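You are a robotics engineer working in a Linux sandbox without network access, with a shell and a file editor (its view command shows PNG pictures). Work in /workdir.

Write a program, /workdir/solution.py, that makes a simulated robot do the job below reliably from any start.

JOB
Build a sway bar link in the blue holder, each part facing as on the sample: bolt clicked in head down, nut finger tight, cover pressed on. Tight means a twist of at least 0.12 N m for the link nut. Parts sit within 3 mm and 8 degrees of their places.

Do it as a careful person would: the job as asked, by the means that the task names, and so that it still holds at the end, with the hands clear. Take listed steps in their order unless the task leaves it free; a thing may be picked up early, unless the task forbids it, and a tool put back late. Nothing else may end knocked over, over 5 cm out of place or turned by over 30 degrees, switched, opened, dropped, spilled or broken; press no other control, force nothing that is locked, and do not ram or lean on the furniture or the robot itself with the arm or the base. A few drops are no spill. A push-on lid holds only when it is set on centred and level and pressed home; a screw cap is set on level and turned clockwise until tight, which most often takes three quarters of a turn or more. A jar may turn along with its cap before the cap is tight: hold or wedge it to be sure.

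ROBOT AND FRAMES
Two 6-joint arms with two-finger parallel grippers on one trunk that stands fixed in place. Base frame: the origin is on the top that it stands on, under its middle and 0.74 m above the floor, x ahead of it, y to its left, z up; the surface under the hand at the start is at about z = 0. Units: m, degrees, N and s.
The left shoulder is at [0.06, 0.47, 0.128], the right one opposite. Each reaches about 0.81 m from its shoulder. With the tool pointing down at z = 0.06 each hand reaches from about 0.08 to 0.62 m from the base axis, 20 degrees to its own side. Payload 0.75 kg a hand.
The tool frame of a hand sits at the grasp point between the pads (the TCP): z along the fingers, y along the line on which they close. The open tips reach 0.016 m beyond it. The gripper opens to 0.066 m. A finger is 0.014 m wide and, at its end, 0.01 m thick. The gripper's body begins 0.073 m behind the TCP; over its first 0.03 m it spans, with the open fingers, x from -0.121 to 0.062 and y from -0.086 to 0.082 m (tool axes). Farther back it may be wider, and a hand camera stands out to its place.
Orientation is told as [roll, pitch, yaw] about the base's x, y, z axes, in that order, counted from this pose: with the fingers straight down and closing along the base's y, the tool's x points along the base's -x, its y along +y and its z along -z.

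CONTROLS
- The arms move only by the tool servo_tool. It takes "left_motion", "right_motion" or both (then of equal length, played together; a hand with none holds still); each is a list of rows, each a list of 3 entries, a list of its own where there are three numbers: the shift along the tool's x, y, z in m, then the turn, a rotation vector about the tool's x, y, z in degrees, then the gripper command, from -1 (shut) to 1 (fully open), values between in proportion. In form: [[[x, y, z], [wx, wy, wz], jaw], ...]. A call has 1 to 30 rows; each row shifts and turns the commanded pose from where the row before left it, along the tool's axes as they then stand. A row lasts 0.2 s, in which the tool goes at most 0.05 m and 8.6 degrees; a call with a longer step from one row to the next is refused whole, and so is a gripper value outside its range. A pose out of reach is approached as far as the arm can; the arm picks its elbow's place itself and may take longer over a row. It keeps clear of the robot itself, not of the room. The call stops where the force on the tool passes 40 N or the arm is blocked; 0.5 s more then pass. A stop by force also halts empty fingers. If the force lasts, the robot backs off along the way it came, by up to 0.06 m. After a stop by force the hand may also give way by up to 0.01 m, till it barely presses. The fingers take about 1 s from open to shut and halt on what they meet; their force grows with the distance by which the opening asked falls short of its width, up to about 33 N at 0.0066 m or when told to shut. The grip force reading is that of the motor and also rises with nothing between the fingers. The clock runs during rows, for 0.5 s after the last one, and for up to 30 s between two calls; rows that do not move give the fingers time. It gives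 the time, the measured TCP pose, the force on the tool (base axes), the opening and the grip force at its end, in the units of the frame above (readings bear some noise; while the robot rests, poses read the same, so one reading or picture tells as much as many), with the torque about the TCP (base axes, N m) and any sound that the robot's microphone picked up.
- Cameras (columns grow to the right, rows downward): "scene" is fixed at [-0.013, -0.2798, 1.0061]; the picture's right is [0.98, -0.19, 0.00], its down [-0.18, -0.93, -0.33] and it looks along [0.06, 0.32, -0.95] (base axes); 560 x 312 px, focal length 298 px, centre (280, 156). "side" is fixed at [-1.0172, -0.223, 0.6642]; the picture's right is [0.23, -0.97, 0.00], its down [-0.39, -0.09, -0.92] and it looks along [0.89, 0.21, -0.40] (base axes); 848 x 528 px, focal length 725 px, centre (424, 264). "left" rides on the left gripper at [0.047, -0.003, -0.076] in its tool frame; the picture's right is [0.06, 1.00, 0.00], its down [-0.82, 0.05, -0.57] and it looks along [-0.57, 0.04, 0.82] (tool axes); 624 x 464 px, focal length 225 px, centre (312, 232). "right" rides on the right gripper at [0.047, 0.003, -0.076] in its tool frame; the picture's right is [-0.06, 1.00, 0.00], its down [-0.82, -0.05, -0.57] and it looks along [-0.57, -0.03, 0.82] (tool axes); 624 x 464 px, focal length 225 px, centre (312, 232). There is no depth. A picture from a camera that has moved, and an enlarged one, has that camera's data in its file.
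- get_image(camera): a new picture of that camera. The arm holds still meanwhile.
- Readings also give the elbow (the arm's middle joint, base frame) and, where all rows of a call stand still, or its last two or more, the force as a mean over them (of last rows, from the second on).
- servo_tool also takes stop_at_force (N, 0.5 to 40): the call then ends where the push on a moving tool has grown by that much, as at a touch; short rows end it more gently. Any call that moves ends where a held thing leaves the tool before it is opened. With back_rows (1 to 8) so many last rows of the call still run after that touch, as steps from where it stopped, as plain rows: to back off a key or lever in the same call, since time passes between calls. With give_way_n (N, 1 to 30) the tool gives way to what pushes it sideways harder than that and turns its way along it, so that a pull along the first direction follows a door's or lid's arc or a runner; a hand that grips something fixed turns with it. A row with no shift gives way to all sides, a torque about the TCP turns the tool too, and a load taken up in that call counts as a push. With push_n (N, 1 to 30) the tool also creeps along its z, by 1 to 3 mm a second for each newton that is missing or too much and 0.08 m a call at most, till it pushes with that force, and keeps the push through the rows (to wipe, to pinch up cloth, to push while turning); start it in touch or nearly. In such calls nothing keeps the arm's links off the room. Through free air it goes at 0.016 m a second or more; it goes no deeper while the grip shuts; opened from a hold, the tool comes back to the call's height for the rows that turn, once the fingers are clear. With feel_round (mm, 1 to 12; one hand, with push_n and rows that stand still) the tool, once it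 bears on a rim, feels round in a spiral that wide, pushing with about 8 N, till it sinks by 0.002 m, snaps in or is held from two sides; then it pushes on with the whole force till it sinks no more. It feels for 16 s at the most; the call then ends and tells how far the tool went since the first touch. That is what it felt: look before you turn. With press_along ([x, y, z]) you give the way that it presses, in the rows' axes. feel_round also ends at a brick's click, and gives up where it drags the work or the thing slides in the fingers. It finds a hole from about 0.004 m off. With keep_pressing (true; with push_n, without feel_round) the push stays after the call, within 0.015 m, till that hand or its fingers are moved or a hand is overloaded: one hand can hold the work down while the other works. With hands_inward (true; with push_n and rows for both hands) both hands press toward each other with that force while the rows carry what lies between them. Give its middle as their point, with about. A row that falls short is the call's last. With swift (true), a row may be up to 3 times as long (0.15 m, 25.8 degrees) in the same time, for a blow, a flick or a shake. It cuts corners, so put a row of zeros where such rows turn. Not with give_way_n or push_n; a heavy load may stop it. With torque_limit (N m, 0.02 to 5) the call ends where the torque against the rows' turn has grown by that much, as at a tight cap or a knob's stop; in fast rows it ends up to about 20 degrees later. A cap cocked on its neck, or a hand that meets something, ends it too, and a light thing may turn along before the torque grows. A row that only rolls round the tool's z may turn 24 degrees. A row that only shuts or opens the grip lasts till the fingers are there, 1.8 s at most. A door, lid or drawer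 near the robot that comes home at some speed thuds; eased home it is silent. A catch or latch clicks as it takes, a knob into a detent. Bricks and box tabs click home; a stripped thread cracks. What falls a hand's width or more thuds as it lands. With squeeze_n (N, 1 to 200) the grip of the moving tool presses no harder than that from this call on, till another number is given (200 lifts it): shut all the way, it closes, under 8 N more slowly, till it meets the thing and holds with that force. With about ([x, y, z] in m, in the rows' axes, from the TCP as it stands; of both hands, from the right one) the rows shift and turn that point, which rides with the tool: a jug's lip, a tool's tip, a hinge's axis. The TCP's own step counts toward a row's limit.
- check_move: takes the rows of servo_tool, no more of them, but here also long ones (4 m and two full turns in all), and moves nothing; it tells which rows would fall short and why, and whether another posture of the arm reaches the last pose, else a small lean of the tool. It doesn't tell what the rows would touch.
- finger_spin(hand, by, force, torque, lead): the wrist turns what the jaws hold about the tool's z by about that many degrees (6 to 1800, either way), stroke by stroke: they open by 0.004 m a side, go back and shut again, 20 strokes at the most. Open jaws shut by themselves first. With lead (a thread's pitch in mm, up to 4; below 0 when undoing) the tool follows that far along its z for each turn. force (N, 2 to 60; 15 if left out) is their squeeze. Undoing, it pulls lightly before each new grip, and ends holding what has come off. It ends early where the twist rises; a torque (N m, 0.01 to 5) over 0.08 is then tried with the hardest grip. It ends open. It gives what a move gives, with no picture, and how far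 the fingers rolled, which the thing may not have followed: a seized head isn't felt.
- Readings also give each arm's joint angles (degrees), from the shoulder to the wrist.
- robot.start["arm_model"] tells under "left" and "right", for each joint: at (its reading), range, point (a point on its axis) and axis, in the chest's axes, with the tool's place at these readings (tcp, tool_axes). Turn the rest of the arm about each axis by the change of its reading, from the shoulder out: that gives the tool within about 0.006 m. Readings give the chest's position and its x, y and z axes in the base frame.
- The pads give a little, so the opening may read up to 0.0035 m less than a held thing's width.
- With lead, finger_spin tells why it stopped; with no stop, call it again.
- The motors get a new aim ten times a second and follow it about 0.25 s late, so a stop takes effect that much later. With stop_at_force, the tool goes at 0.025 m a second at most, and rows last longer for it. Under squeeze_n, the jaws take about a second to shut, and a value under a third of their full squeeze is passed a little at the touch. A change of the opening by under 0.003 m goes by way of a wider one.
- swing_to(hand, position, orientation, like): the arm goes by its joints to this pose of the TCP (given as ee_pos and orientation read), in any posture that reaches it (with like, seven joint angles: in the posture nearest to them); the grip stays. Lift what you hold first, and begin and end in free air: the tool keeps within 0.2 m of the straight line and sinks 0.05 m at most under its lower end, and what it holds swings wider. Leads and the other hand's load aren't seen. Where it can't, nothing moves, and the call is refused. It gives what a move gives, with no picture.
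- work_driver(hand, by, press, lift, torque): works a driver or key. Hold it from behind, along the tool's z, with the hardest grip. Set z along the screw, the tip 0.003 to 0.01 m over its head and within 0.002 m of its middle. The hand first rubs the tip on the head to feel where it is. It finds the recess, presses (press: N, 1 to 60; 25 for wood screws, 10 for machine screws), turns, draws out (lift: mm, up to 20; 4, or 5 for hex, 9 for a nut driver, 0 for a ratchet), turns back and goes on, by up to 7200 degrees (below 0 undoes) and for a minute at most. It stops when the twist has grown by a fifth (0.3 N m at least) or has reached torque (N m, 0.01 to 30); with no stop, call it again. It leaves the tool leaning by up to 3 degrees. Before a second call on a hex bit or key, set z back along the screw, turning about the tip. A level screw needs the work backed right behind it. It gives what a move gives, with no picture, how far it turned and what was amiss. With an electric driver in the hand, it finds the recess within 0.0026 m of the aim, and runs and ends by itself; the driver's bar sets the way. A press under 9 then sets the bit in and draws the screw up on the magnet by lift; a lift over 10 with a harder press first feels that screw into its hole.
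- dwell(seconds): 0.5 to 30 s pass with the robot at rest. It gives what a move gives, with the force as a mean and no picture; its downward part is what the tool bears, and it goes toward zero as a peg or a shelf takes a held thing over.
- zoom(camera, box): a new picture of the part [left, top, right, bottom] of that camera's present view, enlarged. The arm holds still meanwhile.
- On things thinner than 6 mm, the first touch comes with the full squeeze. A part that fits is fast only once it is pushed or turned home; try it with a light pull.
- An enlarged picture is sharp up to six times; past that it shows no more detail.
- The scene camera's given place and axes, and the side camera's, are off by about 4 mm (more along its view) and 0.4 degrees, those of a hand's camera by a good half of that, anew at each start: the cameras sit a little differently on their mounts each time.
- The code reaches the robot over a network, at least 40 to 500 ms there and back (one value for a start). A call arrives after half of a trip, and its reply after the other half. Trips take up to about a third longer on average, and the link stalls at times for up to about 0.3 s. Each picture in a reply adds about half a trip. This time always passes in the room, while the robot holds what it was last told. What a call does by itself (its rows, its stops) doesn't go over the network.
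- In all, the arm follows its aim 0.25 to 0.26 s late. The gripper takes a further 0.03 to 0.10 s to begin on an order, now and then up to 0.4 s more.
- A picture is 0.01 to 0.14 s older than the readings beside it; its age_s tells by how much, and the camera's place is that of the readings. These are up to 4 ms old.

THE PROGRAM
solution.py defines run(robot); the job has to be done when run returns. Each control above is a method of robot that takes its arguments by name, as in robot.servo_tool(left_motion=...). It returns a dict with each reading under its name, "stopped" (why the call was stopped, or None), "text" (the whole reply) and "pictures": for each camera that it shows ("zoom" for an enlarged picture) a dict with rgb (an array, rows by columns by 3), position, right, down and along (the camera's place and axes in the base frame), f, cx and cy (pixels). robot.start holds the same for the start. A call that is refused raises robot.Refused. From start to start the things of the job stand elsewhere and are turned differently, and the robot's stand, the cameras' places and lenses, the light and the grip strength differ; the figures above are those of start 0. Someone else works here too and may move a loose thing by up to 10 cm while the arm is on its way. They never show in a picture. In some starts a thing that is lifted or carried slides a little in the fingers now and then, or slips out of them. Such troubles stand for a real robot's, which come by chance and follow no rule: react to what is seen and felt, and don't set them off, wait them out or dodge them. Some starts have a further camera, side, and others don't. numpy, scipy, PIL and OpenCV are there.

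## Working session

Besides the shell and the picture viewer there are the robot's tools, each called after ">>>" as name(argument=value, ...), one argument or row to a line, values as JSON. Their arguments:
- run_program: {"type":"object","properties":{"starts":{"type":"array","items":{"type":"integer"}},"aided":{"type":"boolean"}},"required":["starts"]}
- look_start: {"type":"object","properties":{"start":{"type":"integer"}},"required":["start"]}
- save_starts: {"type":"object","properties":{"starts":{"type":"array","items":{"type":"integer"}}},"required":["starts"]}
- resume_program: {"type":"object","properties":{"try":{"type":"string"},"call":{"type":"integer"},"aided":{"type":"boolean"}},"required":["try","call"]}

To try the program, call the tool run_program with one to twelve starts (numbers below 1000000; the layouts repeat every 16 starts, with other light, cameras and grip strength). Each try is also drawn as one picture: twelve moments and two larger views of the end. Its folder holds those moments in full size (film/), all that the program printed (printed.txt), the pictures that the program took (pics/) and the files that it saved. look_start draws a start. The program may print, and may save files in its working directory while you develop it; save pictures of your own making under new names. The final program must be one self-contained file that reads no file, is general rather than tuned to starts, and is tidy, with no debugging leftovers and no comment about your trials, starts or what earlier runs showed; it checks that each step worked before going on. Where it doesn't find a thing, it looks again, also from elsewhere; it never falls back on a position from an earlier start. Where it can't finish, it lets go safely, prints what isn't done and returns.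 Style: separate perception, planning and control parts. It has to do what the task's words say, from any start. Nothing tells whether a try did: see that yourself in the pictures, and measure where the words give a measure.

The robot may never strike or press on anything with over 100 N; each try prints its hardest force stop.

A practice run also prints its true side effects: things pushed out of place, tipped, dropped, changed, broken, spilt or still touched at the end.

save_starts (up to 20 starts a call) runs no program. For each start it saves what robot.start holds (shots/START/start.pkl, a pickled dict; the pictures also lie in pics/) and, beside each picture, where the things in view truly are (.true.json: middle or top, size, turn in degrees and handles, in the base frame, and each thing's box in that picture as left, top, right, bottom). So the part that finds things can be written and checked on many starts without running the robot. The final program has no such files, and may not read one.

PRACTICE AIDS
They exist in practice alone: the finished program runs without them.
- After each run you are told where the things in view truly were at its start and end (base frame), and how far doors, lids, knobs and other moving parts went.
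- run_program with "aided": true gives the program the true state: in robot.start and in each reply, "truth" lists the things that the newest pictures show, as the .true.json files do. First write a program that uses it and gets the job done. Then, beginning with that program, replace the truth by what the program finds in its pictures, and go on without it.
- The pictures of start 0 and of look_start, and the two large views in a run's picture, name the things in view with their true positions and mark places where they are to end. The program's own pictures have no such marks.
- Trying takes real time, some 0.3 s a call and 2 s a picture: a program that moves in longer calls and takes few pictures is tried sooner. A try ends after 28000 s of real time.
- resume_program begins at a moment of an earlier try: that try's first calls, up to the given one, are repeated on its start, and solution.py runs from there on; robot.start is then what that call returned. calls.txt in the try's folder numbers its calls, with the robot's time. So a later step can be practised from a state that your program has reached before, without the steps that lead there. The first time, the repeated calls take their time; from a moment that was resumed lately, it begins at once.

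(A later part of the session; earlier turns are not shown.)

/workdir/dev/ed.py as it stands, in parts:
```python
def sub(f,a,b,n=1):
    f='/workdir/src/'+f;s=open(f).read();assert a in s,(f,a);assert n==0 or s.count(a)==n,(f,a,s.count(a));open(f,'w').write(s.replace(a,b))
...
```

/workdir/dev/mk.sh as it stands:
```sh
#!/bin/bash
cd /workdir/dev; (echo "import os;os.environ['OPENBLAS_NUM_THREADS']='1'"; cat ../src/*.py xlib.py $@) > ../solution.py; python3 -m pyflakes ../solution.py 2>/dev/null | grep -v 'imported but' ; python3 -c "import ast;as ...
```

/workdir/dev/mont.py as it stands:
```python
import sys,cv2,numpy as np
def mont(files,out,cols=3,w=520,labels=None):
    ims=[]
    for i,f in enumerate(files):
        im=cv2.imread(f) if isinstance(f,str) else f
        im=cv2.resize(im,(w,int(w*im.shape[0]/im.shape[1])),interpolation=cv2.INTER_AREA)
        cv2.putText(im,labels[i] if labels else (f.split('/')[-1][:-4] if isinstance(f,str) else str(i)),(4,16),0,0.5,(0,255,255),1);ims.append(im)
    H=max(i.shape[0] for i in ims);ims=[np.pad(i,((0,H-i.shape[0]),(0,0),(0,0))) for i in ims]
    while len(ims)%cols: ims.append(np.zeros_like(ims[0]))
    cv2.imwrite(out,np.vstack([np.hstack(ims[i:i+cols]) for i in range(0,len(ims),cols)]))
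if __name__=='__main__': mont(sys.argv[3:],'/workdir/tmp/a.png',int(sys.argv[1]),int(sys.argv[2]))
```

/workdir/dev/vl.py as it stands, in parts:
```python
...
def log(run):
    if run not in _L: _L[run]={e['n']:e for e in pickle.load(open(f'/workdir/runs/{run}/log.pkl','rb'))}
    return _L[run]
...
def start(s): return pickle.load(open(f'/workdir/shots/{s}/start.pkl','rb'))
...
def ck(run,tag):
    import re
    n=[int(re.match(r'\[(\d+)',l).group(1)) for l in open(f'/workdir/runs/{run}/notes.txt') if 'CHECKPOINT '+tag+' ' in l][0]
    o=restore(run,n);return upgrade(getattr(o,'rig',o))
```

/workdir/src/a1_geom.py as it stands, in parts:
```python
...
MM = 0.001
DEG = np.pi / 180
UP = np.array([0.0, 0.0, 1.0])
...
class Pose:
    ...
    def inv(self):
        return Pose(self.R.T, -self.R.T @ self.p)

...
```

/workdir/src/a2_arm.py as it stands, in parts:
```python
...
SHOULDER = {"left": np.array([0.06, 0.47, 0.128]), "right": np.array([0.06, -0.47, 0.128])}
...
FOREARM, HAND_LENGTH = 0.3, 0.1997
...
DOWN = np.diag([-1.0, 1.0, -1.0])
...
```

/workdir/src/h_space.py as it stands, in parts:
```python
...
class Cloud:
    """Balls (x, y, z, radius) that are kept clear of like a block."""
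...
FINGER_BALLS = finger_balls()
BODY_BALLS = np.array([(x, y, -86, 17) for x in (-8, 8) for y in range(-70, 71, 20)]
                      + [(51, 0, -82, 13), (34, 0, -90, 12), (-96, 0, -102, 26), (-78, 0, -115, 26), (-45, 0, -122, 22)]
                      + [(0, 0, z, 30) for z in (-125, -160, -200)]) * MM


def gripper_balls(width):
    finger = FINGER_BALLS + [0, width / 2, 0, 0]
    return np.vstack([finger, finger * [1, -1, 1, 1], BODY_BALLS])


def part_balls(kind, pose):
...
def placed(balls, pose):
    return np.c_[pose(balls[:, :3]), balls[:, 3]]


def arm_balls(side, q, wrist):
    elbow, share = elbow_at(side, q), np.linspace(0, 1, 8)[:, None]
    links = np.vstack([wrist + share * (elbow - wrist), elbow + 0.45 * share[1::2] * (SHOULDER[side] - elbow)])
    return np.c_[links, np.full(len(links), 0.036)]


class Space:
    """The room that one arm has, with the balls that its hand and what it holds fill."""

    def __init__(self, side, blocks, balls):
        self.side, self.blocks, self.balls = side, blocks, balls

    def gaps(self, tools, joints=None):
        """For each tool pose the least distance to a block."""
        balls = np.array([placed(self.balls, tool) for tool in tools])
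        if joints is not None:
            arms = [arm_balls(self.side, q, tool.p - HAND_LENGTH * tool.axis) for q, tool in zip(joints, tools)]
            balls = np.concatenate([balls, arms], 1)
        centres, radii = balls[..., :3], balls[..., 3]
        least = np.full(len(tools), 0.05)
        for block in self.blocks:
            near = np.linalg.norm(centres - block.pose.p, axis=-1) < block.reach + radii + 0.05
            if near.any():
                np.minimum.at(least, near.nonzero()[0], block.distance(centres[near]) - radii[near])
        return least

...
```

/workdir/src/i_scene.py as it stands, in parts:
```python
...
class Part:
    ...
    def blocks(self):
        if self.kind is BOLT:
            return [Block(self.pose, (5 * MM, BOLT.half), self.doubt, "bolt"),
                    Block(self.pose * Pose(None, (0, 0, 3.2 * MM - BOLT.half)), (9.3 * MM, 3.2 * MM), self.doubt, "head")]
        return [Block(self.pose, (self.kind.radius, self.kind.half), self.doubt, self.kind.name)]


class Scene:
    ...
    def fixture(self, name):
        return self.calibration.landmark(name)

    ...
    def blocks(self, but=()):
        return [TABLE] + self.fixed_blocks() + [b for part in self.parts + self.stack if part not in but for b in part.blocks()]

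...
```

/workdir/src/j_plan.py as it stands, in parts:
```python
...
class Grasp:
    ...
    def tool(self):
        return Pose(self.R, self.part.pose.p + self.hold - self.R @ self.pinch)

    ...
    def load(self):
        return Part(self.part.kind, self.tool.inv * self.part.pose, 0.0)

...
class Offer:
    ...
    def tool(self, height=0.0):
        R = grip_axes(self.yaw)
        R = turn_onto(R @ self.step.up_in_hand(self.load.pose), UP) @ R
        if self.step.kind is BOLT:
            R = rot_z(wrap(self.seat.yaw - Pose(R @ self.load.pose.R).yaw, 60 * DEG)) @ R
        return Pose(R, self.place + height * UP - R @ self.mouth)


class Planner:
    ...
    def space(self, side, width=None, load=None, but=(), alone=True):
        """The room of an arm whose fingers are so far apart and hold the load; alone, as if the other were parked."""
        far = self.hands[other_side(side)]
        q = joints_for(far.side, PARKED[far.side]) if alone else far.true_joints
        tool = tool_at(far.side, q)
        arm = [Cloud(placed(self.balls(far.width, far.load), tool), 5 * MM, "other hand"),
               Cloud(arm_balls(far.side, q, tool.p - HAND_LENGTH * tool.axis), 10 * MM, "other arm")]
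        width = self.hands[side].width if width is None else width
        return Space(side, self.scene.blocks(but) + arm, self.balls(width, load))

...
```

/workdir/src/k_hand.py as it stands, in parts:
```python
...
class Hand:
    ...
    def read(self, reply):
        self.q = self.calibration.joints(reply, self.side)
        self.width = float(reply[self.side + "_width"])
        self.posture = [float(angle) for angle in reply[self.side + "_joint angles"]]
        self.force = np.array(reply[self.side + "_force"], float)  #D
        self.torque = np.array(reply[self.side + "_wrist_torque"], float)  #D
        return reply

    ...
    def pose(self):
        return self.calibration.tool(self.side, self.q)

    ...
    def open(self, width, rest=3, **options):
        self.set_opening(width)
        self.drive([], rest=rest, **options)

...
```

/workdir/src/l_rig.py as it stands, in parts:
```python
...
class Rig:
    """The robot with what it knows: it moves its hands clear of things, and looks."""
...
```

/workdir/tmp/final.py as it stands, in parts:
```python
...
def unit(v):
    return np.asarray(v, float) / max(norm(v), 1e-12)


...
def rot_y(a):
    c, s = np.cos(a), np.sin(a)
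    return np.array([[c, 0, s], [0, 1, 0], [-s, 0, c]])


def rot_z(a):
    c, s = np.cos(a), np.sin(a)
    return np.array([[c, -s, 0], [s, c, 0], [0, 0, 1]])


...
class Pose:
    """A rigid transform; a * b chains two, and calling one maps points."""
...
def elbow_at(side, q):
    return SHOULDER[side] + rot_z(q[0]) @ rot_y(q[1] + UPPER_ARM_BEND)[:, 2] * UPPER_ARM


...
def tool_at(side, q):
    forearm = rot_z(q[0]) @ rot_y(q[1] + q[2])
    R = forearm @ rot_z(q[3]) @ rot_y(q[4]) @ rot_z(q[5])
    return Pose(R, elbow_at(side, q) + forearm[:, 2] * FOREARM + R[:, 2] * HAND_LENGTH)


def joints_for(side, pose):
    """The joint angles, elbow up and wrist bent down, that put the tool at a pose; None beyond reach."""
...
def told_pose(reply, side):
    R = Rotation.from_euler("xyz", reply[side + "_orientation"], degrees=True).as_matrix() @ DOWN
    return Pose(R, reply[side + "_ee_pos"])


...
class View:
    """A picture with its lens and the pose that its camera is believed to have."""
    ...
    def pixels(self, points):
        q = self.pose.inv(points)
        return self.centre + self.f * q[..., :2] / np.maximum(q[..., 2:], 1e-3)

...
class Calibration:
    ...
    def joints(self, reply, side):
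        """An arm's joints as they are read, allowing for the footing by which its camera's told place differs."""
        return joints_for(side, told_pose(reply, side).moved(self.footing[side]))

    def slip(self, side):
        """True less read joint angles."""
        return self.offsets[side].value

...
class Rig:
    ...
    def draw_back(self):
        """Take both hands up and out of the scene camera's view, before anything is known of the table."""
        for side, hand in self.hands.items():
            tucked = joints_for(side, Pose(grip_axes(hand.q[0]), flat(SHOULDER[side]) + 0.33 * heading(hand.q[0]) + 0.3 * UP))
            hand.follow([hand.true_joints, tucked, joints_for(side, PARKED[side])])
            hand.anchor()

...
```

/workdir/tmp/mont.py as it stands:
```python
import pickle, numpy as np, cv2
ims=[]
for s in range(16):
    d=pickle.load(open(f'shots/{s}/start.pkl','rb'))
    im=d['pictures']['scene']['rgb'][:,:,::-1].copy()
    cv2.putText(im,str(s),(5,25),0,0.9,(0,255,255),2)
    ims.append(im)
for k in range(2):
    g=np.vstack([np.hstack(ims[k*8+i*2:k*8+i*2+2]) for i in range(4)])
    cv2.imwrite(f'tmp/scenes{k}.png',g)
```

View /workdir/tmp/a.png

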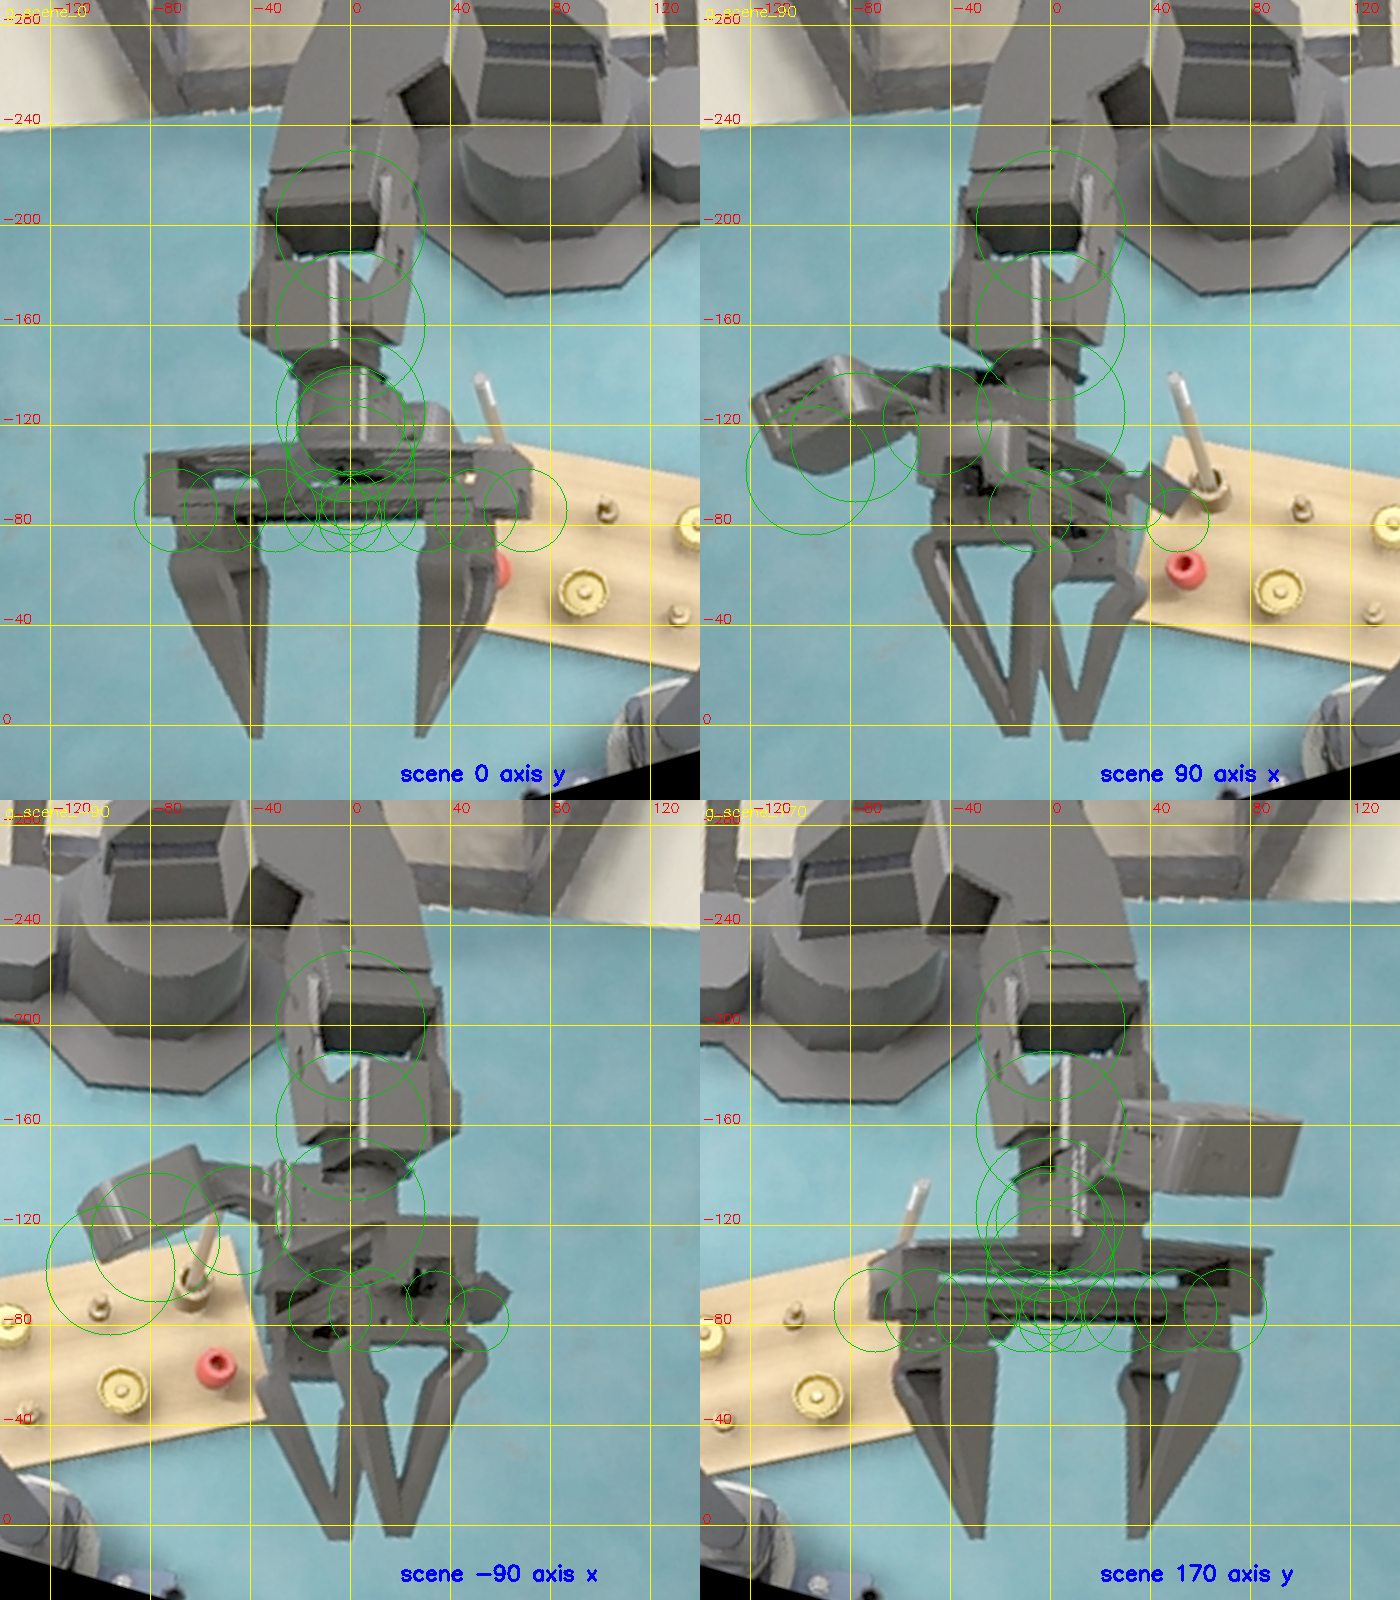

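```bash
cd /workdir/dev; cat t9.py q.py; awk -F'[][]' '$2>=380 && $2<=420' ../runs/051_start147/notes.txt | cut -c1-220; python3 q.py 051_start147 400 412 | cut -c1-260; cat ../src/i_scene.py | sed -n '/def blocks/,/def screens/p'
```

```text
from vl import *
for run,side,ns in (('051_start147','left',(389,391,404,406,408,410)),('051_start150','right',(539,541,543,544,545,546))):
    rig=ck(run,'step 8');L=log(run);S=rig.scene;H=S.fixture('holder').p;h=rig.hands[side];print(run,H*1000,S.sample.p*1000,len(S.stack))
    for n in ns:
        if L[n]['fn']!='servo_tool': continue
        h.q=rig.calibration.joints(L[n]['r'],side);h.width=L[n]['r'][side+'_width'];t=h.pose
        sp=rig.planner.space(side);B=np.vstack([placed(sp.balls,t),arm_balls(side,h.true_joints,t.p-HAND_LENGTH*t.axis)])
        near=sorted((round(float((b.distance(B[:,:3])+b.berth-B[:,3]).min()*1000)),b.name) for b in sp.blocks)[:3]
        print(n,'tip',(t.inv(H+0.186*UP)*1000).round(),'z140',(t.inv(H+0.14*UP)*1000).round(),'z100',(t.inv(H+0.1*UP)*1000).round(),'q',(h.q/DEG).round(),near,L[n]['r'][side+'_force'])
from vl import *
import re
def show(run,a,b,side=None):
    L=log(run)
    for n in range(a,b+1):
        if n not in L: continue
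        e=L[n];r=e['r'];ar=e['args']
        if e['fn'] in('zoom','get_image'): print(n,e['fn'],ar.get('camera'));continue
        s=side or ('left' if 'left_motion' in ar or ar.get('hand')=='left' else 'right')
        rows=ar.get(s+'_motion',[])
        txt=' | '.join(l for l in r['text'].splitlines() if not re.match(r'(left|right)_|chest|clock|(left|right) joints',l))[:260]
        print(n,e['fn'][:5],s[0],len(rows),'jaw',rows and round(rows[-1][2],2),'t%.1f'%r['clock'],np.array(r[s+'_ee_pos'])*1000,'w%.1f'%(r[s+'_width']*1000),'g',r[s+'_gripper_force'],'F',r[s+'_force'],'T',r[s+'_wrist_torque'][2],'q6',r[s+'_joint angles'][6],r['stopped'] or '',txt if r['stopped'] or 'heard' in txt or 'short' in txt else '')
if __name__=='__main__': show(sys.argv[1],int(sys.argv[2]),int(sys.argv[3]))
[391] settled 12 [-1.66 -0.12 -0.87] 1.35 [ 0.12 -1.34  0.29] drift [-0.11  1.24  0.    0.83  0.17 -0.27] [-0.33  1.39  0.08  0.54  0.04  0.06]
[392] gripped 28.0 [-2.41 -0.44  0.52]
[394] load 0.65 [-1.18  0.13  0.8  -0.69 -8.52 -0.02] [-1.22  0.13 15.47] [ 21.46  -0.95 -53.12]
[394] SET DOWN [270.65  69.11  21.26] axis [-0.66 -0.56 -0.5 ] tilt 98.00268664985443
[398] set [-0.1  -0.69 -0.23] [-3.   3.   5.7]
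[403] examined bushing [259.9   59.31  14.36] [0.75 0.65 0.13] -> [259.43  56.83  13.95] [0.71 0.59 0.38] [(0.73, 67), (0.29, 174), (0.27, 128), (0.26, 96), (0.22, 117)]
[403] TAKE bushing None left cost 2.9 clearance 7 bite 7.0 axis [ 0.36  0.52 -0.78]
[405] refit bushing 0.68 [-1.23  1.81  1.1   0.14 -0.36  0.29] [258.2   58.64  15.06]
[407] refit bushing 0.67 [ 0.09 -0.51 -0.43 -0.06  0.05  0.04] [258.29  58.13  14.62]
[410] TROUBLE the left hand does not get where it should
400 servo l 8 jaw 0.16 t678.1 [270.8  65.4  46.6] w38.1 g 0.1 F [2.0, -1.7, -8.4] T 0.18 q6 -129.6  
401 servo l 3 jaw 0.16 t679.5 [270.8  65.3  46.9] w38.1 g 0.2 F [1.7, -0.2, -0.4] T 0.03 q6 -129.6  
402 servo l 23 jaw 1.0 t685.5 [243.3  86.1  60.4] w66.0 g 0.0 F [8.3, -14.0, -2.7] T 0.01 q6 -2.8  
403 zoom left
404 servo l 15 jaw 0.24 t693.7 [245.9  20.4  54.3] w41.1 g 0.0 F [0.6, 26.2, 1.9] T -0.28 q6 -62.7  
405 zoom left
406 servo l 9 jaw 0.24 t696.6 [243.6  26.5  49.4] w41.1 g 0.1 F [5.4, -22.3, 5.6] T 0.15 q6 -61.0  
407 zoom left
408 servo l 9 jaw 0.24 t699.5 [244.5  28.2  51.5] w41.1 g 0.1 F [-4.6, 27.5, 15.0] T 0.14 q6 -62.0  
409 servo l 1 jaw 0.24 t700.4 [244.9  27.9  51.6] w41.1 g 0.0 F [-4.6, 26.0, 16.8] T 0.26 q6 -61.9  
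410 servo l 1 jaw 0.24 t701.2 [245.8  27.6  52.4] w41.1 g 0.0 F [-4.2, 27.6, 16.5] T 0.03 q6 -61.8  
411 servo l 5 jaw 0.24 t703.1 [246.1  27.3  52.9] w41.1 g 0.1 F [3.3, -10.2, 6.4] T 0.18 q6 -61.6  
412 servo l 25 jaw 0.24 t709.4 [283.3 470.5 270.7] w41.1 g 0.0 F [10.0, -1.4, 8.3] T -0.05 q6 -2.2  
    def blocks(self):
        if self.kind is BOLT:
            return [Block(self.pose, (5 * MM, BOLT.half), self.doubt, "bolt"),
                    Block(self.pose * Pose(None, (0, 0, 3.2 * MM - BOLT.half)), (9.3 * MM, 3.2 * MM), self.doubt, "head")]
        return [Block(self.pose, (self.kind.radius, self.kind.half), self.doubt, self.kind.name)]


class Scene:
    """The fixtures, the parts that wait, the parts that are mounted, and whatever else is in the way."""

    def __init__(self, calibration):
        self.calibration = calibration
        self.fixtures, self.emptied = set(), set()
        self.sample, self.clutter = None, []
        self.table = np.zeros(PLAN.shape[:2], bool)
        self.parts, self.stack, self.mirages = [], [], []

    def fixture(self, name):
        return self.calibration.landmark(name)

    def stocked(self, name):
        """The shape of a fixture with the rings that are still on its pegs."""
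        rings = [Placed(kind.shape, place) for k, (kind, place) in enumerate(PEGGED[name])
                 if kind is not BOLT and (name, k) not in self.emptied]
        return Shape(FIXTURES[name].solids + rings, FIXTURES[name].pockets)

    def waiting(self, kind):
        return [part for part in self.parts if part.kind is kind]

    def surplus(self, kind):
        """How many more parts of a kind are believed in than there are."""
        return len(self.waiting(kind)) + sum(part.kind is kind and not part.unseen for part in self.stack) - kind.count

    def lacks(self, kind):
        return self.surplus(kind) < 0

    def is_doubtful(self, part):
        return not part.examined and self.surplus(part.kind) > 0

    def floor(self, point):
        """The height of the table or plate under a point."""
        for name in self.fixtures:
            if (np.abs(self.fixture(name).inv(point)[:2]) < FIXTURES[name].high[:2]).all():
                return 8 * MM if name == "holder" else 9 * MM
        return 0.0

    def on_table(self, point, margin=0.0):
        cell = np.round((point[:2] - PLAN[0, 0]) / CELL).astype(int)
        low, high = cell - int(margin / CELL), cell + int(margin / CELL) + 1
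        return (low >= 0).all() and (high <= self.table.shape).all() and self.table[low[0]:high[0], low[1]:high[1]].all()

    def fixed_blocks(self):
        blocks = ROBOT_BLOCKS + OUTSKIRTS + [Block(pose, half, 2 * MM, "clutter") for pose, half in self.clutter]
        if self.sample is not None:
            blocks += [Block(self.sample, (0.039, 0.039, 0.02), 3 * MM, "sample"),
                       column(self.sample.p, 0.018, 0, 0.19, 6 * MM, "sample")]
        for name in self.fixtures:
            pose, half = self.fixture(name), FIXTURES[name].high[:2]
            blocks.append(Block(pose, np.r_[half, self.floor(pose.p)], 0, name))
            blocks += [column(pose(np.array([x, y, 0]) * MM), r * MM, 0, top * MM, 0, "peg") for x, y, r, top in STUDS[name]]
        return blocks

    def blocks(self, but=()):
        return [TABLE] + self.fixed_blocks() + [b for part in self.parts + self.stack if part not in but for b in part.blocks()]

    def screens(self, part):
```

```bash
cd /workdir/dev; python3 t9.py; python3 - <<'EOF'
from vl import *
rig=ck('051_start147','step 8');S=rig.scene
for b in S.blocks():
    if b.name not in('peg','outskirts','table'): print(b.name,(b.pose.p*1000).round(),(b.half*1000).round())
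EOF
grep -c . ../runs/051_start147/calls.txt; ls ../runs/051_start147/film
```

```text
051_start147 [126.59  -0.44   0.  ] [-93.73  87.58   0.  ] 8
389 tip [-233.  146.    4.] z140 [-214.  130.   43.] z100 [-197.  116.   76.] q [-37.   9. 126. -44.  48. 155.] [(-8, 'bushing'), (-2, 'peg'), (6, 'nut board')] [-5.9, 9.2, 19.8]
391 tip [-235.  146.    3.] z140 [-216.  130.   42.] z100 [-199.  116.   75.] q [-37.   9. 126. -43.  48. 154.] [(-7, 'bushing'), (-1, 'peg'), (5, 'nut board')] [-6.5, 9.7, 19.6]
404 tip [ -14.  -80. -156.] z140 [ -41.  -73. -120.] z100 [-65. -68. -89.] q [-79.  48.  55.  29. 101.  63.] [(14, 'washer'), (17, 'bushing'), (21, 'bolt')] [0.6, 26.2, 1.9]
406 tip [ -15.  -71. -164.] z140 [ -42.  -65. -128.] z100 [-66. -60. -96.] q [-79.  45.  61.  28.  97.  61.] [(19, 'bolt'), (19, 'washer'), (22, 'bushing')] [5.4, -22.3, 5.6]
408 tip [ -16.  -71. -164.] z140 [ -44.  -64. -127.] z100 [-68. -59. -96.] q [-79.  46.  61.  29.  98.  62.] [(19, 'bolt'), (20, 'washer'), (20, 'washer')] [-4.6, 27.5, 15.0]
410 tip [ -16.  -71. -164.] z140 [ -44.  -65. -128.] z100 [-68. -60. -96.] q [-79.  46.  61.  29.  98.  62.] [(19, 'bolt'), (21, 'washer'), (21, 'washer')] [-4.2, 27.6, 16.5]
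051_start150 [124.23  49.76   0.  ] [342.89 -40.96   0.  ] 8
539 tip [ -37.   60. -179.] z140 [   2.   59. -156.] z100 [  37.   58. -137.] q [ 80.  34.  93. -87.  36. 117.] [(13, 'washer'), (15, 'bushing'), (23, 'spacer')] [2.0, -18.0, 8.4]
541 tip [ -75.   52. -196.] z140 [ -35.   52. -173.] z100 [  -1.   52. -153.] q [ 81.  39.  93. -93.  36. 124.] [(7, 'table'), (12, 'washer'), (14, 'spacer')] [1.9, -10.3, 12.0]
543 tip [ -75.   51. -196.] z140 [ -36.   51. -173.] z100 [  -1.   51. -152.] q [ 81.  39.  93. -93.  36. 124.] [(7, 'table'), (11, 'washer'), (14, 'holder')] [2.2, 1.5, 4.8]
544 tip [ -51.   51. -183.] z140 [ -11.   52. -159.] z100 [  23.   53. -138.] q [ 81.  36.  93. -86.  35. 114.] [(6, 'washer'), (9, 'bushing'), (15, 'spacer')] [4.3, 5.1, -10.1]
545 tip [ -29.   51. -170.] z140 [  10.   53. -145.] z100 [  44.   54. -124.] q [ 81.  33.  92. -79.  35. 106.] [(10, 'bushing'), (11, 'washer'), (18, 'bolt')] [6.3, 4.0, -12.7]
546 tip [  -8.   76. -157.] z140 [  30.   79. -131.] z100 [  63.   81. -109.] q [ 81.  27.  96. -71.  44. 103.] [(17, 'washer'), (20, 'bushing'), (26, 'spacer')] [-1.7, -13.6, 2.0]
pole [-103.    0.  377.] [ 17. 300.]
pole foot [ 0.  0. 25.] [50. 25.]
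pole mount [ 0.  0. 42.] [42. 42.]
pole socket [ 0.  0. 56.] [30. 56.]
turret [ 60. 470.  80.] [62. 80.]
arm foot [ 60. 470.  10.] [105.  10.]
arm box [-70. 470.  35.] [70. 50. 35.]
turret [  60. -470.   80.] [62. 80.]
arm foot [  60. -470.   10.] [105.  10.]
arm box [ -70. -470.   35.] [70. 50. 35.]
sample [-94.  88.   0.] [39. 39. 20.]
sample [-94.  88.  95.] [18. 95.]
holder [127.  -0.   0.] [35. 55.  8.]
nut board [177. 220.   0.] [ 70. 105.   9.]
bolt board [ 188. -185.    0.] [ 70. 105.   9.]
cover [ 24. 302.   8.] [13.  9.]
bushing [246. 194.  29.] [14. 10.]
washer [109. 242.  18.] [17.  4.]
nut [238. 258.  23.] [10.  4.]
bolt [127.  -0. 104.] [ 5. 82.]
head [127.  -0.  25.] [9. 3.]
washer [127.  -0.  33.] [17.  4.]
bushing [127.  -0.  41.] [14. 10.]
bushing [127.  -0.  61.] [14. 10.]
washer [127.  -0.  70.] [17.  4.]
spacer [127.  -0. 101.] [ 8. 28.]
washer [127.  -0. 132.] [17.  4.]
bushing [127.  -0. 141.] [14. 10.]
888
00_0s.png
01_52s.png
02_121s.png
03_171s.png
04_271s.png
05_414s.png
06_619s.png
07_790s.png
08_892s.png
09_998s.png
10_1107s.png
11_1320s.png
```

```bash
cd /workdir/dev; cat > y8.py <<'EOF'
def main(robot):
    rig=Rig(robot);rig.draw_back();hand=rig.hands['left'];cam=robot.start['pictures']['scene']
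    out=[]
    for q4,q5 in ((0,40),(-75,40),(75,40)):
        q=np.array([-84,20,72,q4,q5,0])*DEG;T=tool_at('left',q)
        ang=Rotation.from_matrix(T.R@DOWN).as_euler('xyz',degrees=True)
        r=robot.swing_to(hand='left',position=T.p.tolist(),orientation=ang.tolist())
        T=told_pose(r,'left');q=joints_for('left',T)
        F=Pose(rot_z(q[0])@rot_y(q[1]+q[2]),T.p-HAND_LENGTH*T.axis)
        for c in ('scene','side'):
            if c not in robot.start['pictures']: continue
            v=View(robot.start['pictures'][c],c)
            uv=v.pixels(F(np.array([(x,y,z) for x in(-.07,.07) for y in (-.07,.07) for z in (0.1,-0.35)])))
            lo,hi=np.clip(uv.min(0),0,v.size),np.clip(uv.max(0),0,v.size)
            z=robot.zoom(camera=c,box=[int(a) for a in np.r_[lo,hi]])
            out.append((q4,c,F.R,F.p,z['pictures']['zoom'],r['left_joint angles']))
    pickle.dump(out,open('out.pkl','wb'))
EOF
./mk.sh y8.py
```

```text
(no output)
```

>>> run_program(
  starts=[0],
)

```text
start 0: the program ran to its end; ended at 26 s after 13 calls; force stops 0; side effects: none; picture: runs/053_start0/film.png
truly, at the start (base frame, m): dished washer middle [0.058, 0.124, 0.023], turned -73.0 degrees; red bushing middle [-0.071, 0.221, 0.014], turned -158.0 degrees; red bushing middle [0.008, -0.259, 0.029], turned -66.0 degrees; dished washer middle [0.153, -0.267, 0.018], turned -66.0 degrees; black spacer middle [0.097, -0.028, 0.036], turned 175.0 degrees; dished washer middle [0.068, -0.233, 0.023], turned -66.0 degrees; red bushing middle [0.056, -0.181, 0.01], turned 121.0 degrees; red bushing middle [0.12, 0.143, 0.029], turned -73.0 degrees; dished washer middle [-0.023, 0.167, 0.018], turned -73.0 degrees; long link bolt middle [0.101,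 0.205, 0.091], turned -73.0 degrees; link nut middle [0.034, -0.319, 0.023], turned -66.0 degrees; yellow nut cover middle [0.074, -0.344, 0.018], turned -62.0 degrees; sample link middle [0.29, -0.14, 0.094], turned -90.0 degrees; sample sign middle [0.29, -0.265, 0.023], turned -90.0 degrees; bolt board middle [0.048, 0.158, 0.017], turned -73.0 degrees; washer fluid jug middle [0.49, -0.52, 0.135], turned -82.0 degrees
truly, at the end (base frame, m): dished washer middle [0.058, 0.124, 0.023], turned -73.0 degrees; red bushing middle [-0.071, 0.221, 0.014], turned -158.0 degrees; red bushing middle [0.008, -0.259, 0.029], turned -66.0 degrees; dished washer middle [0.153, -0.267, 0.018], turned -66.0 degrees; black spacer middle [0.097, -0.028, 0.036], turned 175.0 degrees; dished washer middle [0.068, -0.233, 0.023], turned -66.0 degrees; red bushing middle [0.056, -0.181, 0.01], turned 121.0 degrees; red bushing middle [0.12, 0.143, 0.029], turned -73.0 degrees; dished washer middle [-0.023, 0.167, 0.018], turned -73.0 degrees; long link bolt middle [0.101, 0.205, 0.091], turned -73.0 degrees; link nut middle [0.034, -0.319, 0.023], turned -66.0 degrees; yellow nut cover middle [0.074, -0.344, 0.018], turned -62.0 degrees; sample link middle [0.29, -0.14, 0.094], turned -90.0 degrees; washer fluid jug middle [0.49, -0.52, 0.135], turned -82.0 degrees; sample sign middle [0.29, -0.265, 0.023], turned -90.0 degrees; nut board middle [0.082, -0.265, 0.013], turned -66.0 degrees
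```

```bash
cd /workdir/dev; cat > t10.py <<'EOF'
from vl import *
out=pickle.load(open('/workdir/runs/053_start0/out.pkl','rb'));fs=[]
for roll,c,R,p,pic,q in out:
    v=View(pic,c);T=Pose(R,p);e=T.inv(v.pose.p)-np.array([0,0,-0.05]);print(roll,c,unit(e),pic['rgb'].shape,q)
    side=unit(np.cross(UP,e));print('  across',side)
    z=np.arange(-350,100,0.5);a=np.arange(-90,90,0.5);Z,A=np.meshgrid(z,a);P=A[...,None]*side+Z[...,None]*UP
    uv=(v.pixels(T(P*MM))-0.5).astype(np.float32);im=cv2.remap(np.ascontiguousarray(v.rgb[:,:,::-1]),uv[...,0],uv[...,1],cv2.INTER_CUBIC)
    im=(255*(im/255.)**0.55).astype(np.uint8)
    for k in (-72,-36,0,36,72): cv2.line(im,(0,int((k+90)/.5)),(900,int((k+90)/.5)),(0,255,255),1);cv2.putText(im,str(k),(2,int((k+90)/.5)-2),0,0.45,(0,0,255),1)
    for k in range(-300,100,50): cv2.line(im,(int((k+350)/.5),0),(int((k+350)/.5),800),(0,255,255),1);cv2.putText(im,str(k),(int((k+350)/.5)+2,350),0,0.45,(0,0,255),1)
    f='/workdir/tmp/h_%s_%d.png'%(c,roll);cv2.imwrite(f,im);fs.append(im)
cv2.imwrite('/workdir/tmp/a.png',np.vstack([np.hstack(fs[k:k+2]) for k in (0,2,4)]))
EOF
python3 t10.py
```

```text
0 scene [-0.89 -0.21  0.41] (312, 560, 3) [83.9, 20.3, 0.0, 72.7, -0.3, 40.7, 0.4]
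  across [ 0.23 -0.97  0.  ]
0 side [-0.25 -0.96  0.13] (528, 848, 3) [83.9, 20.3, 0.0, 72.7, -0.3, 40.7, 0.4]
  across [ 0.97 -0.25  0.  ]
-75 scene [-0.89 -0.21  0.41] (312, 560, 3) [84.0, 20.5, 0.0, 72.3, 74.9, 39.9, -0.3]
  across [ 0.23 -0.97  0.  ]
-75 side [-0.25 -0.96  0.13] (528, 848, 3) [84.0, 20.5, 0.0, 72.3, 74.9, 39.9, -0.3]
  across [ 0.97 -0.25  0.  ]
75 scene [-0.91 -0.21  0.36] (312, 560, 3) [83.8, 22.6, 0.0, 71.9, -74.1, 39.8, -0.4]
  across [ 0.23 -0.97  0.  ]
75 side [-0.26 -0.96  0.11] (528, 848, 3) [83.8, 22.6, 0.0, 71.9, -74.1, 39.8, -0.4]
  across [ 0.96 -0.26  0.  ]
```

View /workdir/tmp/a.png

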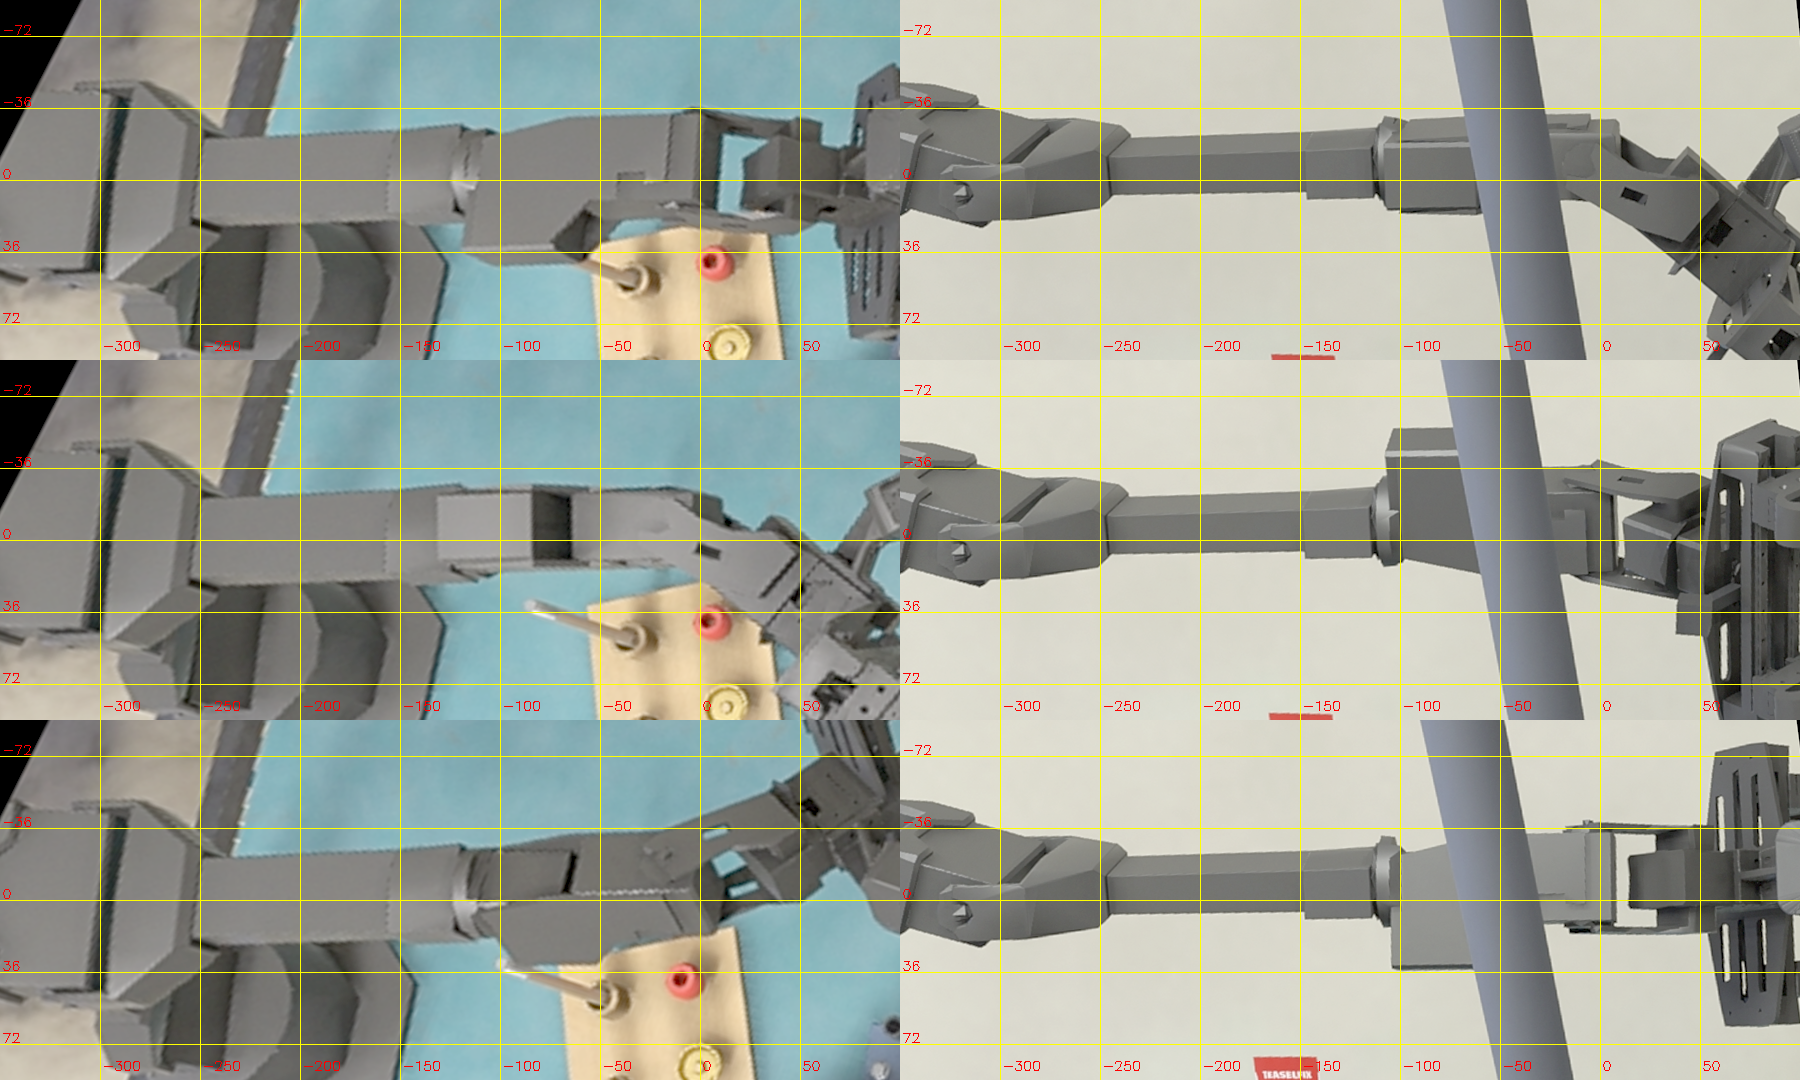

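```bash
cd /workdir/dev; cat ed.py; grep -n "arm_balls" ../src/*.py; python3 - <<'EOF'
from ed import *
f='/workdir/src/h_space.py'
s=open(f).read()
a=s.index('BODY_BALLS = ');b=s.index('def gripper_balls')
s=s[:a]+'''BODY_BALLS = np.array([(x, y, -86, 17) for x in (-8, 8) for y in range(-70, 71, 20)]
                      + [(x, y, z, r) for x, z, r in ((-96, -102, 25), (-78, -115, 24), (-45, -122, 19)) for y in (-8, 8)]
                      + [(51, 0, -82, 13), (34, 0, -90, 12)] + [(0, 0, z, 30) for z in (-125, -160, -200)]) * MM
WRIST_BALLS = np.array([(0, y, z, 27) for y in (-15, 15) for z in (0, 22, 44)] + [(0, -24, 42, 20)]) * MM
FOREARM_BALLS = np.array([(0, 0, z, 32) for z in range(-250, -100, 35)] + [(0, 0, -300, 50)]
                         + [(0, y, z, 27) for y in (-9, 9) for z in (-90, -60, -30)]
                         + [(0, -28, -88, 28), (0, -28, -66, 28), (0, -20, -40, 26)]) * MM


'''+s[b:]
a=s.index('def arm_balls');b=s.index('class Space')
s=s[:a]+'''def arm_balls(side, q):
    """Balls that fill an arm from the middle of the upper arm to the wrist."""
    elbow, axes = elbow_at(side, q), rot_z(q[0]) @ rot_y(q[1] + q[2]) @ rot_z(q[3])
    forearm = Pose(axes, elbow + FOREARM * axes[:, 2])
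    upper_arm = [(*(elbow + share * (SHOULDER[side] - elbow)), 0.04) for share in (0.15, 0.3, 0.45)]
    return np.vstack([upper_arm, placed(FOREARM_BALLS, forearm), placed(WRIST_BALLS, Pose(axes @ rot_y(q[4]), forearm.p))])


'''+s[b:]
s=s.replace('''            arms = [arm_balls(self.side, q, tool.p - HAND_LENGTH * tool.axis) for q, tool in zip(joints, tools)]
            balls = np.concatenate([balls, arms], 1)''','''            balls = np.concatenate([balls, [arm_balls(self.side, q) for q in joints]], 1)''')
open(f,'w').write(s)
sub('/workdir/src/j_plan.py','''        tool = tool_at(far.side, q)
        arm = [Cloud(placed(self.balls(far.width, far.load), tool), 5 * MM, "other hand"),
               Cloud(arm_balls(far.side, q, tool.p - HAND_LENGTH * tool.axis), 10 * MM, "other arm")]''','''        arm = [Cloud(placed(self.balls(far.width, far.load), tool_at(far.side, q)), 5 * MM, "other hand"),
               Cloud(arm_balls(far.side, q), 10 * MM, "other arm")]''')
EOF
sed -i 's/arm_balls(side,h.true_joints,t.p-HAND_LENGTH\*t.axis)/arm_balls(side,h.true_joints)/' t9.py; python3 t9.py | cut -d' ' -f1,14- | cut -c1-200
```

```text
def sub(f,a,b,n=1):
    f='/workdir/src/'+f;s=open(f).read();assert a in s,(f,a);assert n==0 or s.count(a)==n,(f,a,s.count(a));open(f,'w').write(s.replace(a,b))
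def redef(f,start,new,end=None):
    """replace from the line starting with `start` up to the next def/class at the same or lower indent"""
    import re
    f='/workdir/src/'+f;s=open(f).read();assert s.count(start)==1,(f,start,s.count(start));i=s.index(start);ind=len(start)-len(start.lstrip())
    m=re.search(r'\n\n+(?= {0,%d}\S)'%ind,s[i:]);j=i+m.start()+1 if m else len(s)
    open(f,'w').write(s[:i]+new.lstrip('\n')+s[j:])
../src/h_space.py:88:def arm_balls(side, q, wrist):
../src/h_space.py:104:            arms = [arm_balls(self.side, q, tool.p - HAND_LENGTH * tool.axis) for q, tool in zip(joints, tools)]
../src/j_plan.py:200:               Cloud(arm_balls(far.side, q, tool.p - HAND_LENGTH * tool.axis), 10 * MM, "other arm")]
051_start147  0.  ] 8Traceback (most recent call last):
  File "<stdin>", line 28, in <module>
  File "/workdir/dev/ed.py", line 2, in sub
    f='/workdir/src/'+f;s=open(f).read();assert a in s,(f,a);assert n==0 or s.count(a)==n,(f,a,s.count(a));open(f,'w').write(s.replace(a,b))
                          ~~~~^^^
FileNotFoundError: [Errno 2] No such file or directory: '/workdir/src//workdir/src/j_plan.py'
Traceback (most recent call last):
  File "/workdir/dev/t9.py", line 7, in <module>
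    sp=rig.planner.space(side);B=np.vstack([placed(sp.balls,t),arm_balls(side,h.true_joints)])
  File "j_plan.py", line 200, in space
TypeError: arm_balls() takes 2 positional arguments but 3 were given
```

```bash
cd /workdir/dev; python3 - <<'EOF'
from ed import *
sub('j_plan.py','''        tool = tool_at(far.side, q)
        arm = [Cloud(placed(self.balls(far.width, far.load), tool), 5 * MM, "other hand"),
               Cloud(arm_balls(far.side, q, tool.p - HAND_LENGTH * tool.axis), 10 * MM, "other arm")]''','''        arm = [Cloud(placed(self.balls(far.width, far.load), tool_at(far.side, q)), 5 * MM, "other hand"),
               Cloud(arm_balls(far.side, q), 10 * MM, "other arm")]''')
EOF
python3 t9.py | sed 's/tip.*q \[/q [/' | cut -c1-200
```

```text
051_start147 [126.59  -0.44   0.  ] [-93.73  87.58   0.  ] 8
389 q [-37.   9. 126. -44.  48. 155.] [(-8, 'bushing'), (-2, 'peg'), (6, 'nut board')] [-5.9, 9.2, 19.8]
391 q [-37.   9. 126. -43.  48. 154.] [(-7, 'bushing'), (-1, 'peg'), (5, 'nut board')] [-6.5, 9.7, 19.6]
404 q [-79.  48.  55.  29. 101.  63.] [(6, 'bolt'), (14, 'washer'), (17, 'bushing')] [0.6, 26.2, 1.9]
406 q [-79.  45.  61.  28.  97.  61.] [(6, 'bolt'), (17, 'washer'), (19, 'washer')] [5.4, -22.3, 5.6]
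408 q [-79.  46.  61.  29.  98.  62.] [(6, 'bolt'), (14, 'washer'), (18, 'bushing')] [-4.6, 27.5, 15.0]
410 q [-79.  46.  61.  29.  98.  62.] [(6, 'bolt'), (15, 'washer'), (18, 'bushing')] [-4.2, 27.6, 16.5]
051_start150 [124.23  49.76   0.  ] [342.89 -40.96   0.  ] 8
539 q [ 80.  34.  93. -87.  36. 117.] [(13, 'bushing'), (13, 'washer'), (22, 'bolt')] [2.0, -18.0, 8.4]
541 q [ 81.  39.  93. -93.  36. 124.] [(4, 'washer'), (7, 'bushing'), (7, 'table')] [1.9, -10.3, 12.0]
543 q [ 81.  39.  93. -93.  36. 124.] [(3, 'washer'), (7, 'bushing'), (7, 'table')] [2.2, 1.5, 4.8]
544 q [ 81.  36.  93. -86.  35. 114.] [(4, 'washer'), (6, 'bushing'), (14, 'spacer')] [4.3, 5.1, -10.1]
545 q [ 81.  33.  92. -79.  35. 106.] [(10, 'bushing'), (11, 'washer'), (17, 'bolt')] [6.3, 4.0, -12.7]
546 q [ 81.  27.  96. -71.  44. 103.] [(17, 'washer'), (20, 'bushing'), (26, 'spacer')] [-1.7, -13.6, 2.0]
```

```bash
cd /workdir/dev; cat > t11.py <<'EOF'
from vl import *
for run,side,ns in (('051_start147','left',(404,406,408,410)),('051_start150','right',(539,541,543,544,545,546))):
    rig=ck(run,'step 8');L=log(run);S=rig.scene;H=S.fixture('holder').p;h=rig.hands[side];print(rig.calibration.slip(side)/DEG)
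    for n in ns:
        if L[n]['fn']!='servo_tool': continue
        h.q=rig.calibration.joints(L[n]['r'],side);q=h.true_joints
        axes=rot_z(q[0]) @ rot_y(q[1] + q[2]) @ rot_z(q[3]);F=Pose(axes,elbow_at(side,q)+FOREARM*axes[:,2]);W=Pose(axes@rot_y(q[4]),F.p)
        print(n,'tip F',(F.inv(H+0.186*UP)*1000).round(),'tip W',(W.inv(H+0.186*UP)*1000).round(),'washer132 W',(W.inv(H+0.132*UP)*1000).round(),'up',W.R[2].round(2),L[n]['r']['stopped'])
EOF
python3 t11.py;  awk -F'[][]' '$2>=535 && $2<=550' ../runs/051_start150/notes.txt | cut -c1-220
```

```text
[ 0.77 -0.39 -0.08 -1.14  2.46 -2.11]
404 tip F [ 27. -51. -72.] tip W [ 63. -51.  43.] washer132 W [ 40. -76.  86.] up [ 0.43  0.45 -0.78] None
406 tip F [ 26. -50. -58.] tip W [ 53. -50.  35.] washer132 W [ 31. -73.  78.] up [ 0.41  0.44 -0.8 ] None
408 tip F [ 26. -50. -58.] tip W [ 53. -50.  36.] washer132 W [ 30. -74.  79.] up [ 0.42  0.45 -0.79] None
410 tip F [ 26. -50. -58.] tip W [ 53. -50.  36.] washer132 W [ 30. -74.  78.] up [ 0.42  0.45 -0.79] None
[ 0.44 -0.13 -0.21 -1.76 -0.25 -3.03]
539 tip F [-20. -59.  39.] tip W [-39. -59.  20.] washer132 W [-58. -16.  47.] up [ 0.34 -0.8  -0.5 ] None
541 tip F [ -3. -91.   7.] tip W [ -6. -91.   4.] washer132 W [-30. -51.  31.] up [ 0.44 -0.74 -0.5 ] None
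543 tip F [ -2. -91.   6.] tip W [ -6. -91.   4.] washer132 W [-29. -51.  31.] up [ 0.44 -0.74 -0.5 ] None
544 tip F [-14. -66.  31.] tip W [-29. -66.  17.] washer132 W [-47. -23.  45.] up [ 0.33 -0.79 -0.52] None
545 tip F [-18. -39.  50.] tip W [-44. -39.  30.] washer132 W [-56.   5.  59.] up [ 0.22 -0.82 -0.53] None
546 tip F [-24. -22.  82.] tip W [-74. -22.  42.] washer132 W [-84.  21.  73.] up [ 0.2  -0.8  -0.56] stopped in row 5 (right hand): the force on the tool passed its limit at 40 N (the readings are from after the stop); the commanded pose is now the measured one
[535] settled 0 [ 0.4   0.3  -0.25] 0.59 [0.1  0.06 0.03] drift [0. 0. 0. 0. 0. 0.] [ 0.05  0.02  0.05  0.32 -0.21 -0.29]
[536] gripped 26.5 [-1.53  2.14 -0.31]
[538] load 0.7 [ 0.95 -0.04  0.21 -0.33 -0.07 -0.25] [ 1.42 -0.04  9.85] [ 24.02  -0.16 -52.02]
[538] SET DOWN [253.98  95.    20.93] axis [ 0.66  0.56 -0.5 ] tilt 95.21760000948768
[542] set [ 4.28 -1.19  1.64] [ 1.1 -5.3  6.3]
[546] STOPPED stops so far: 1, the hardest at 40 N | stopped in row 5 (right hand): the force on the tool passed its limit at 40 N (the readings are from after the stop); the commanded pose is now the measured one
[546] TROUBLE the right arm was stopped: stopped in row 5 (right hand): the force on the tool passed its limit at 40 N (the readings are from after the stop); the commanded pose is now the measured one
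```

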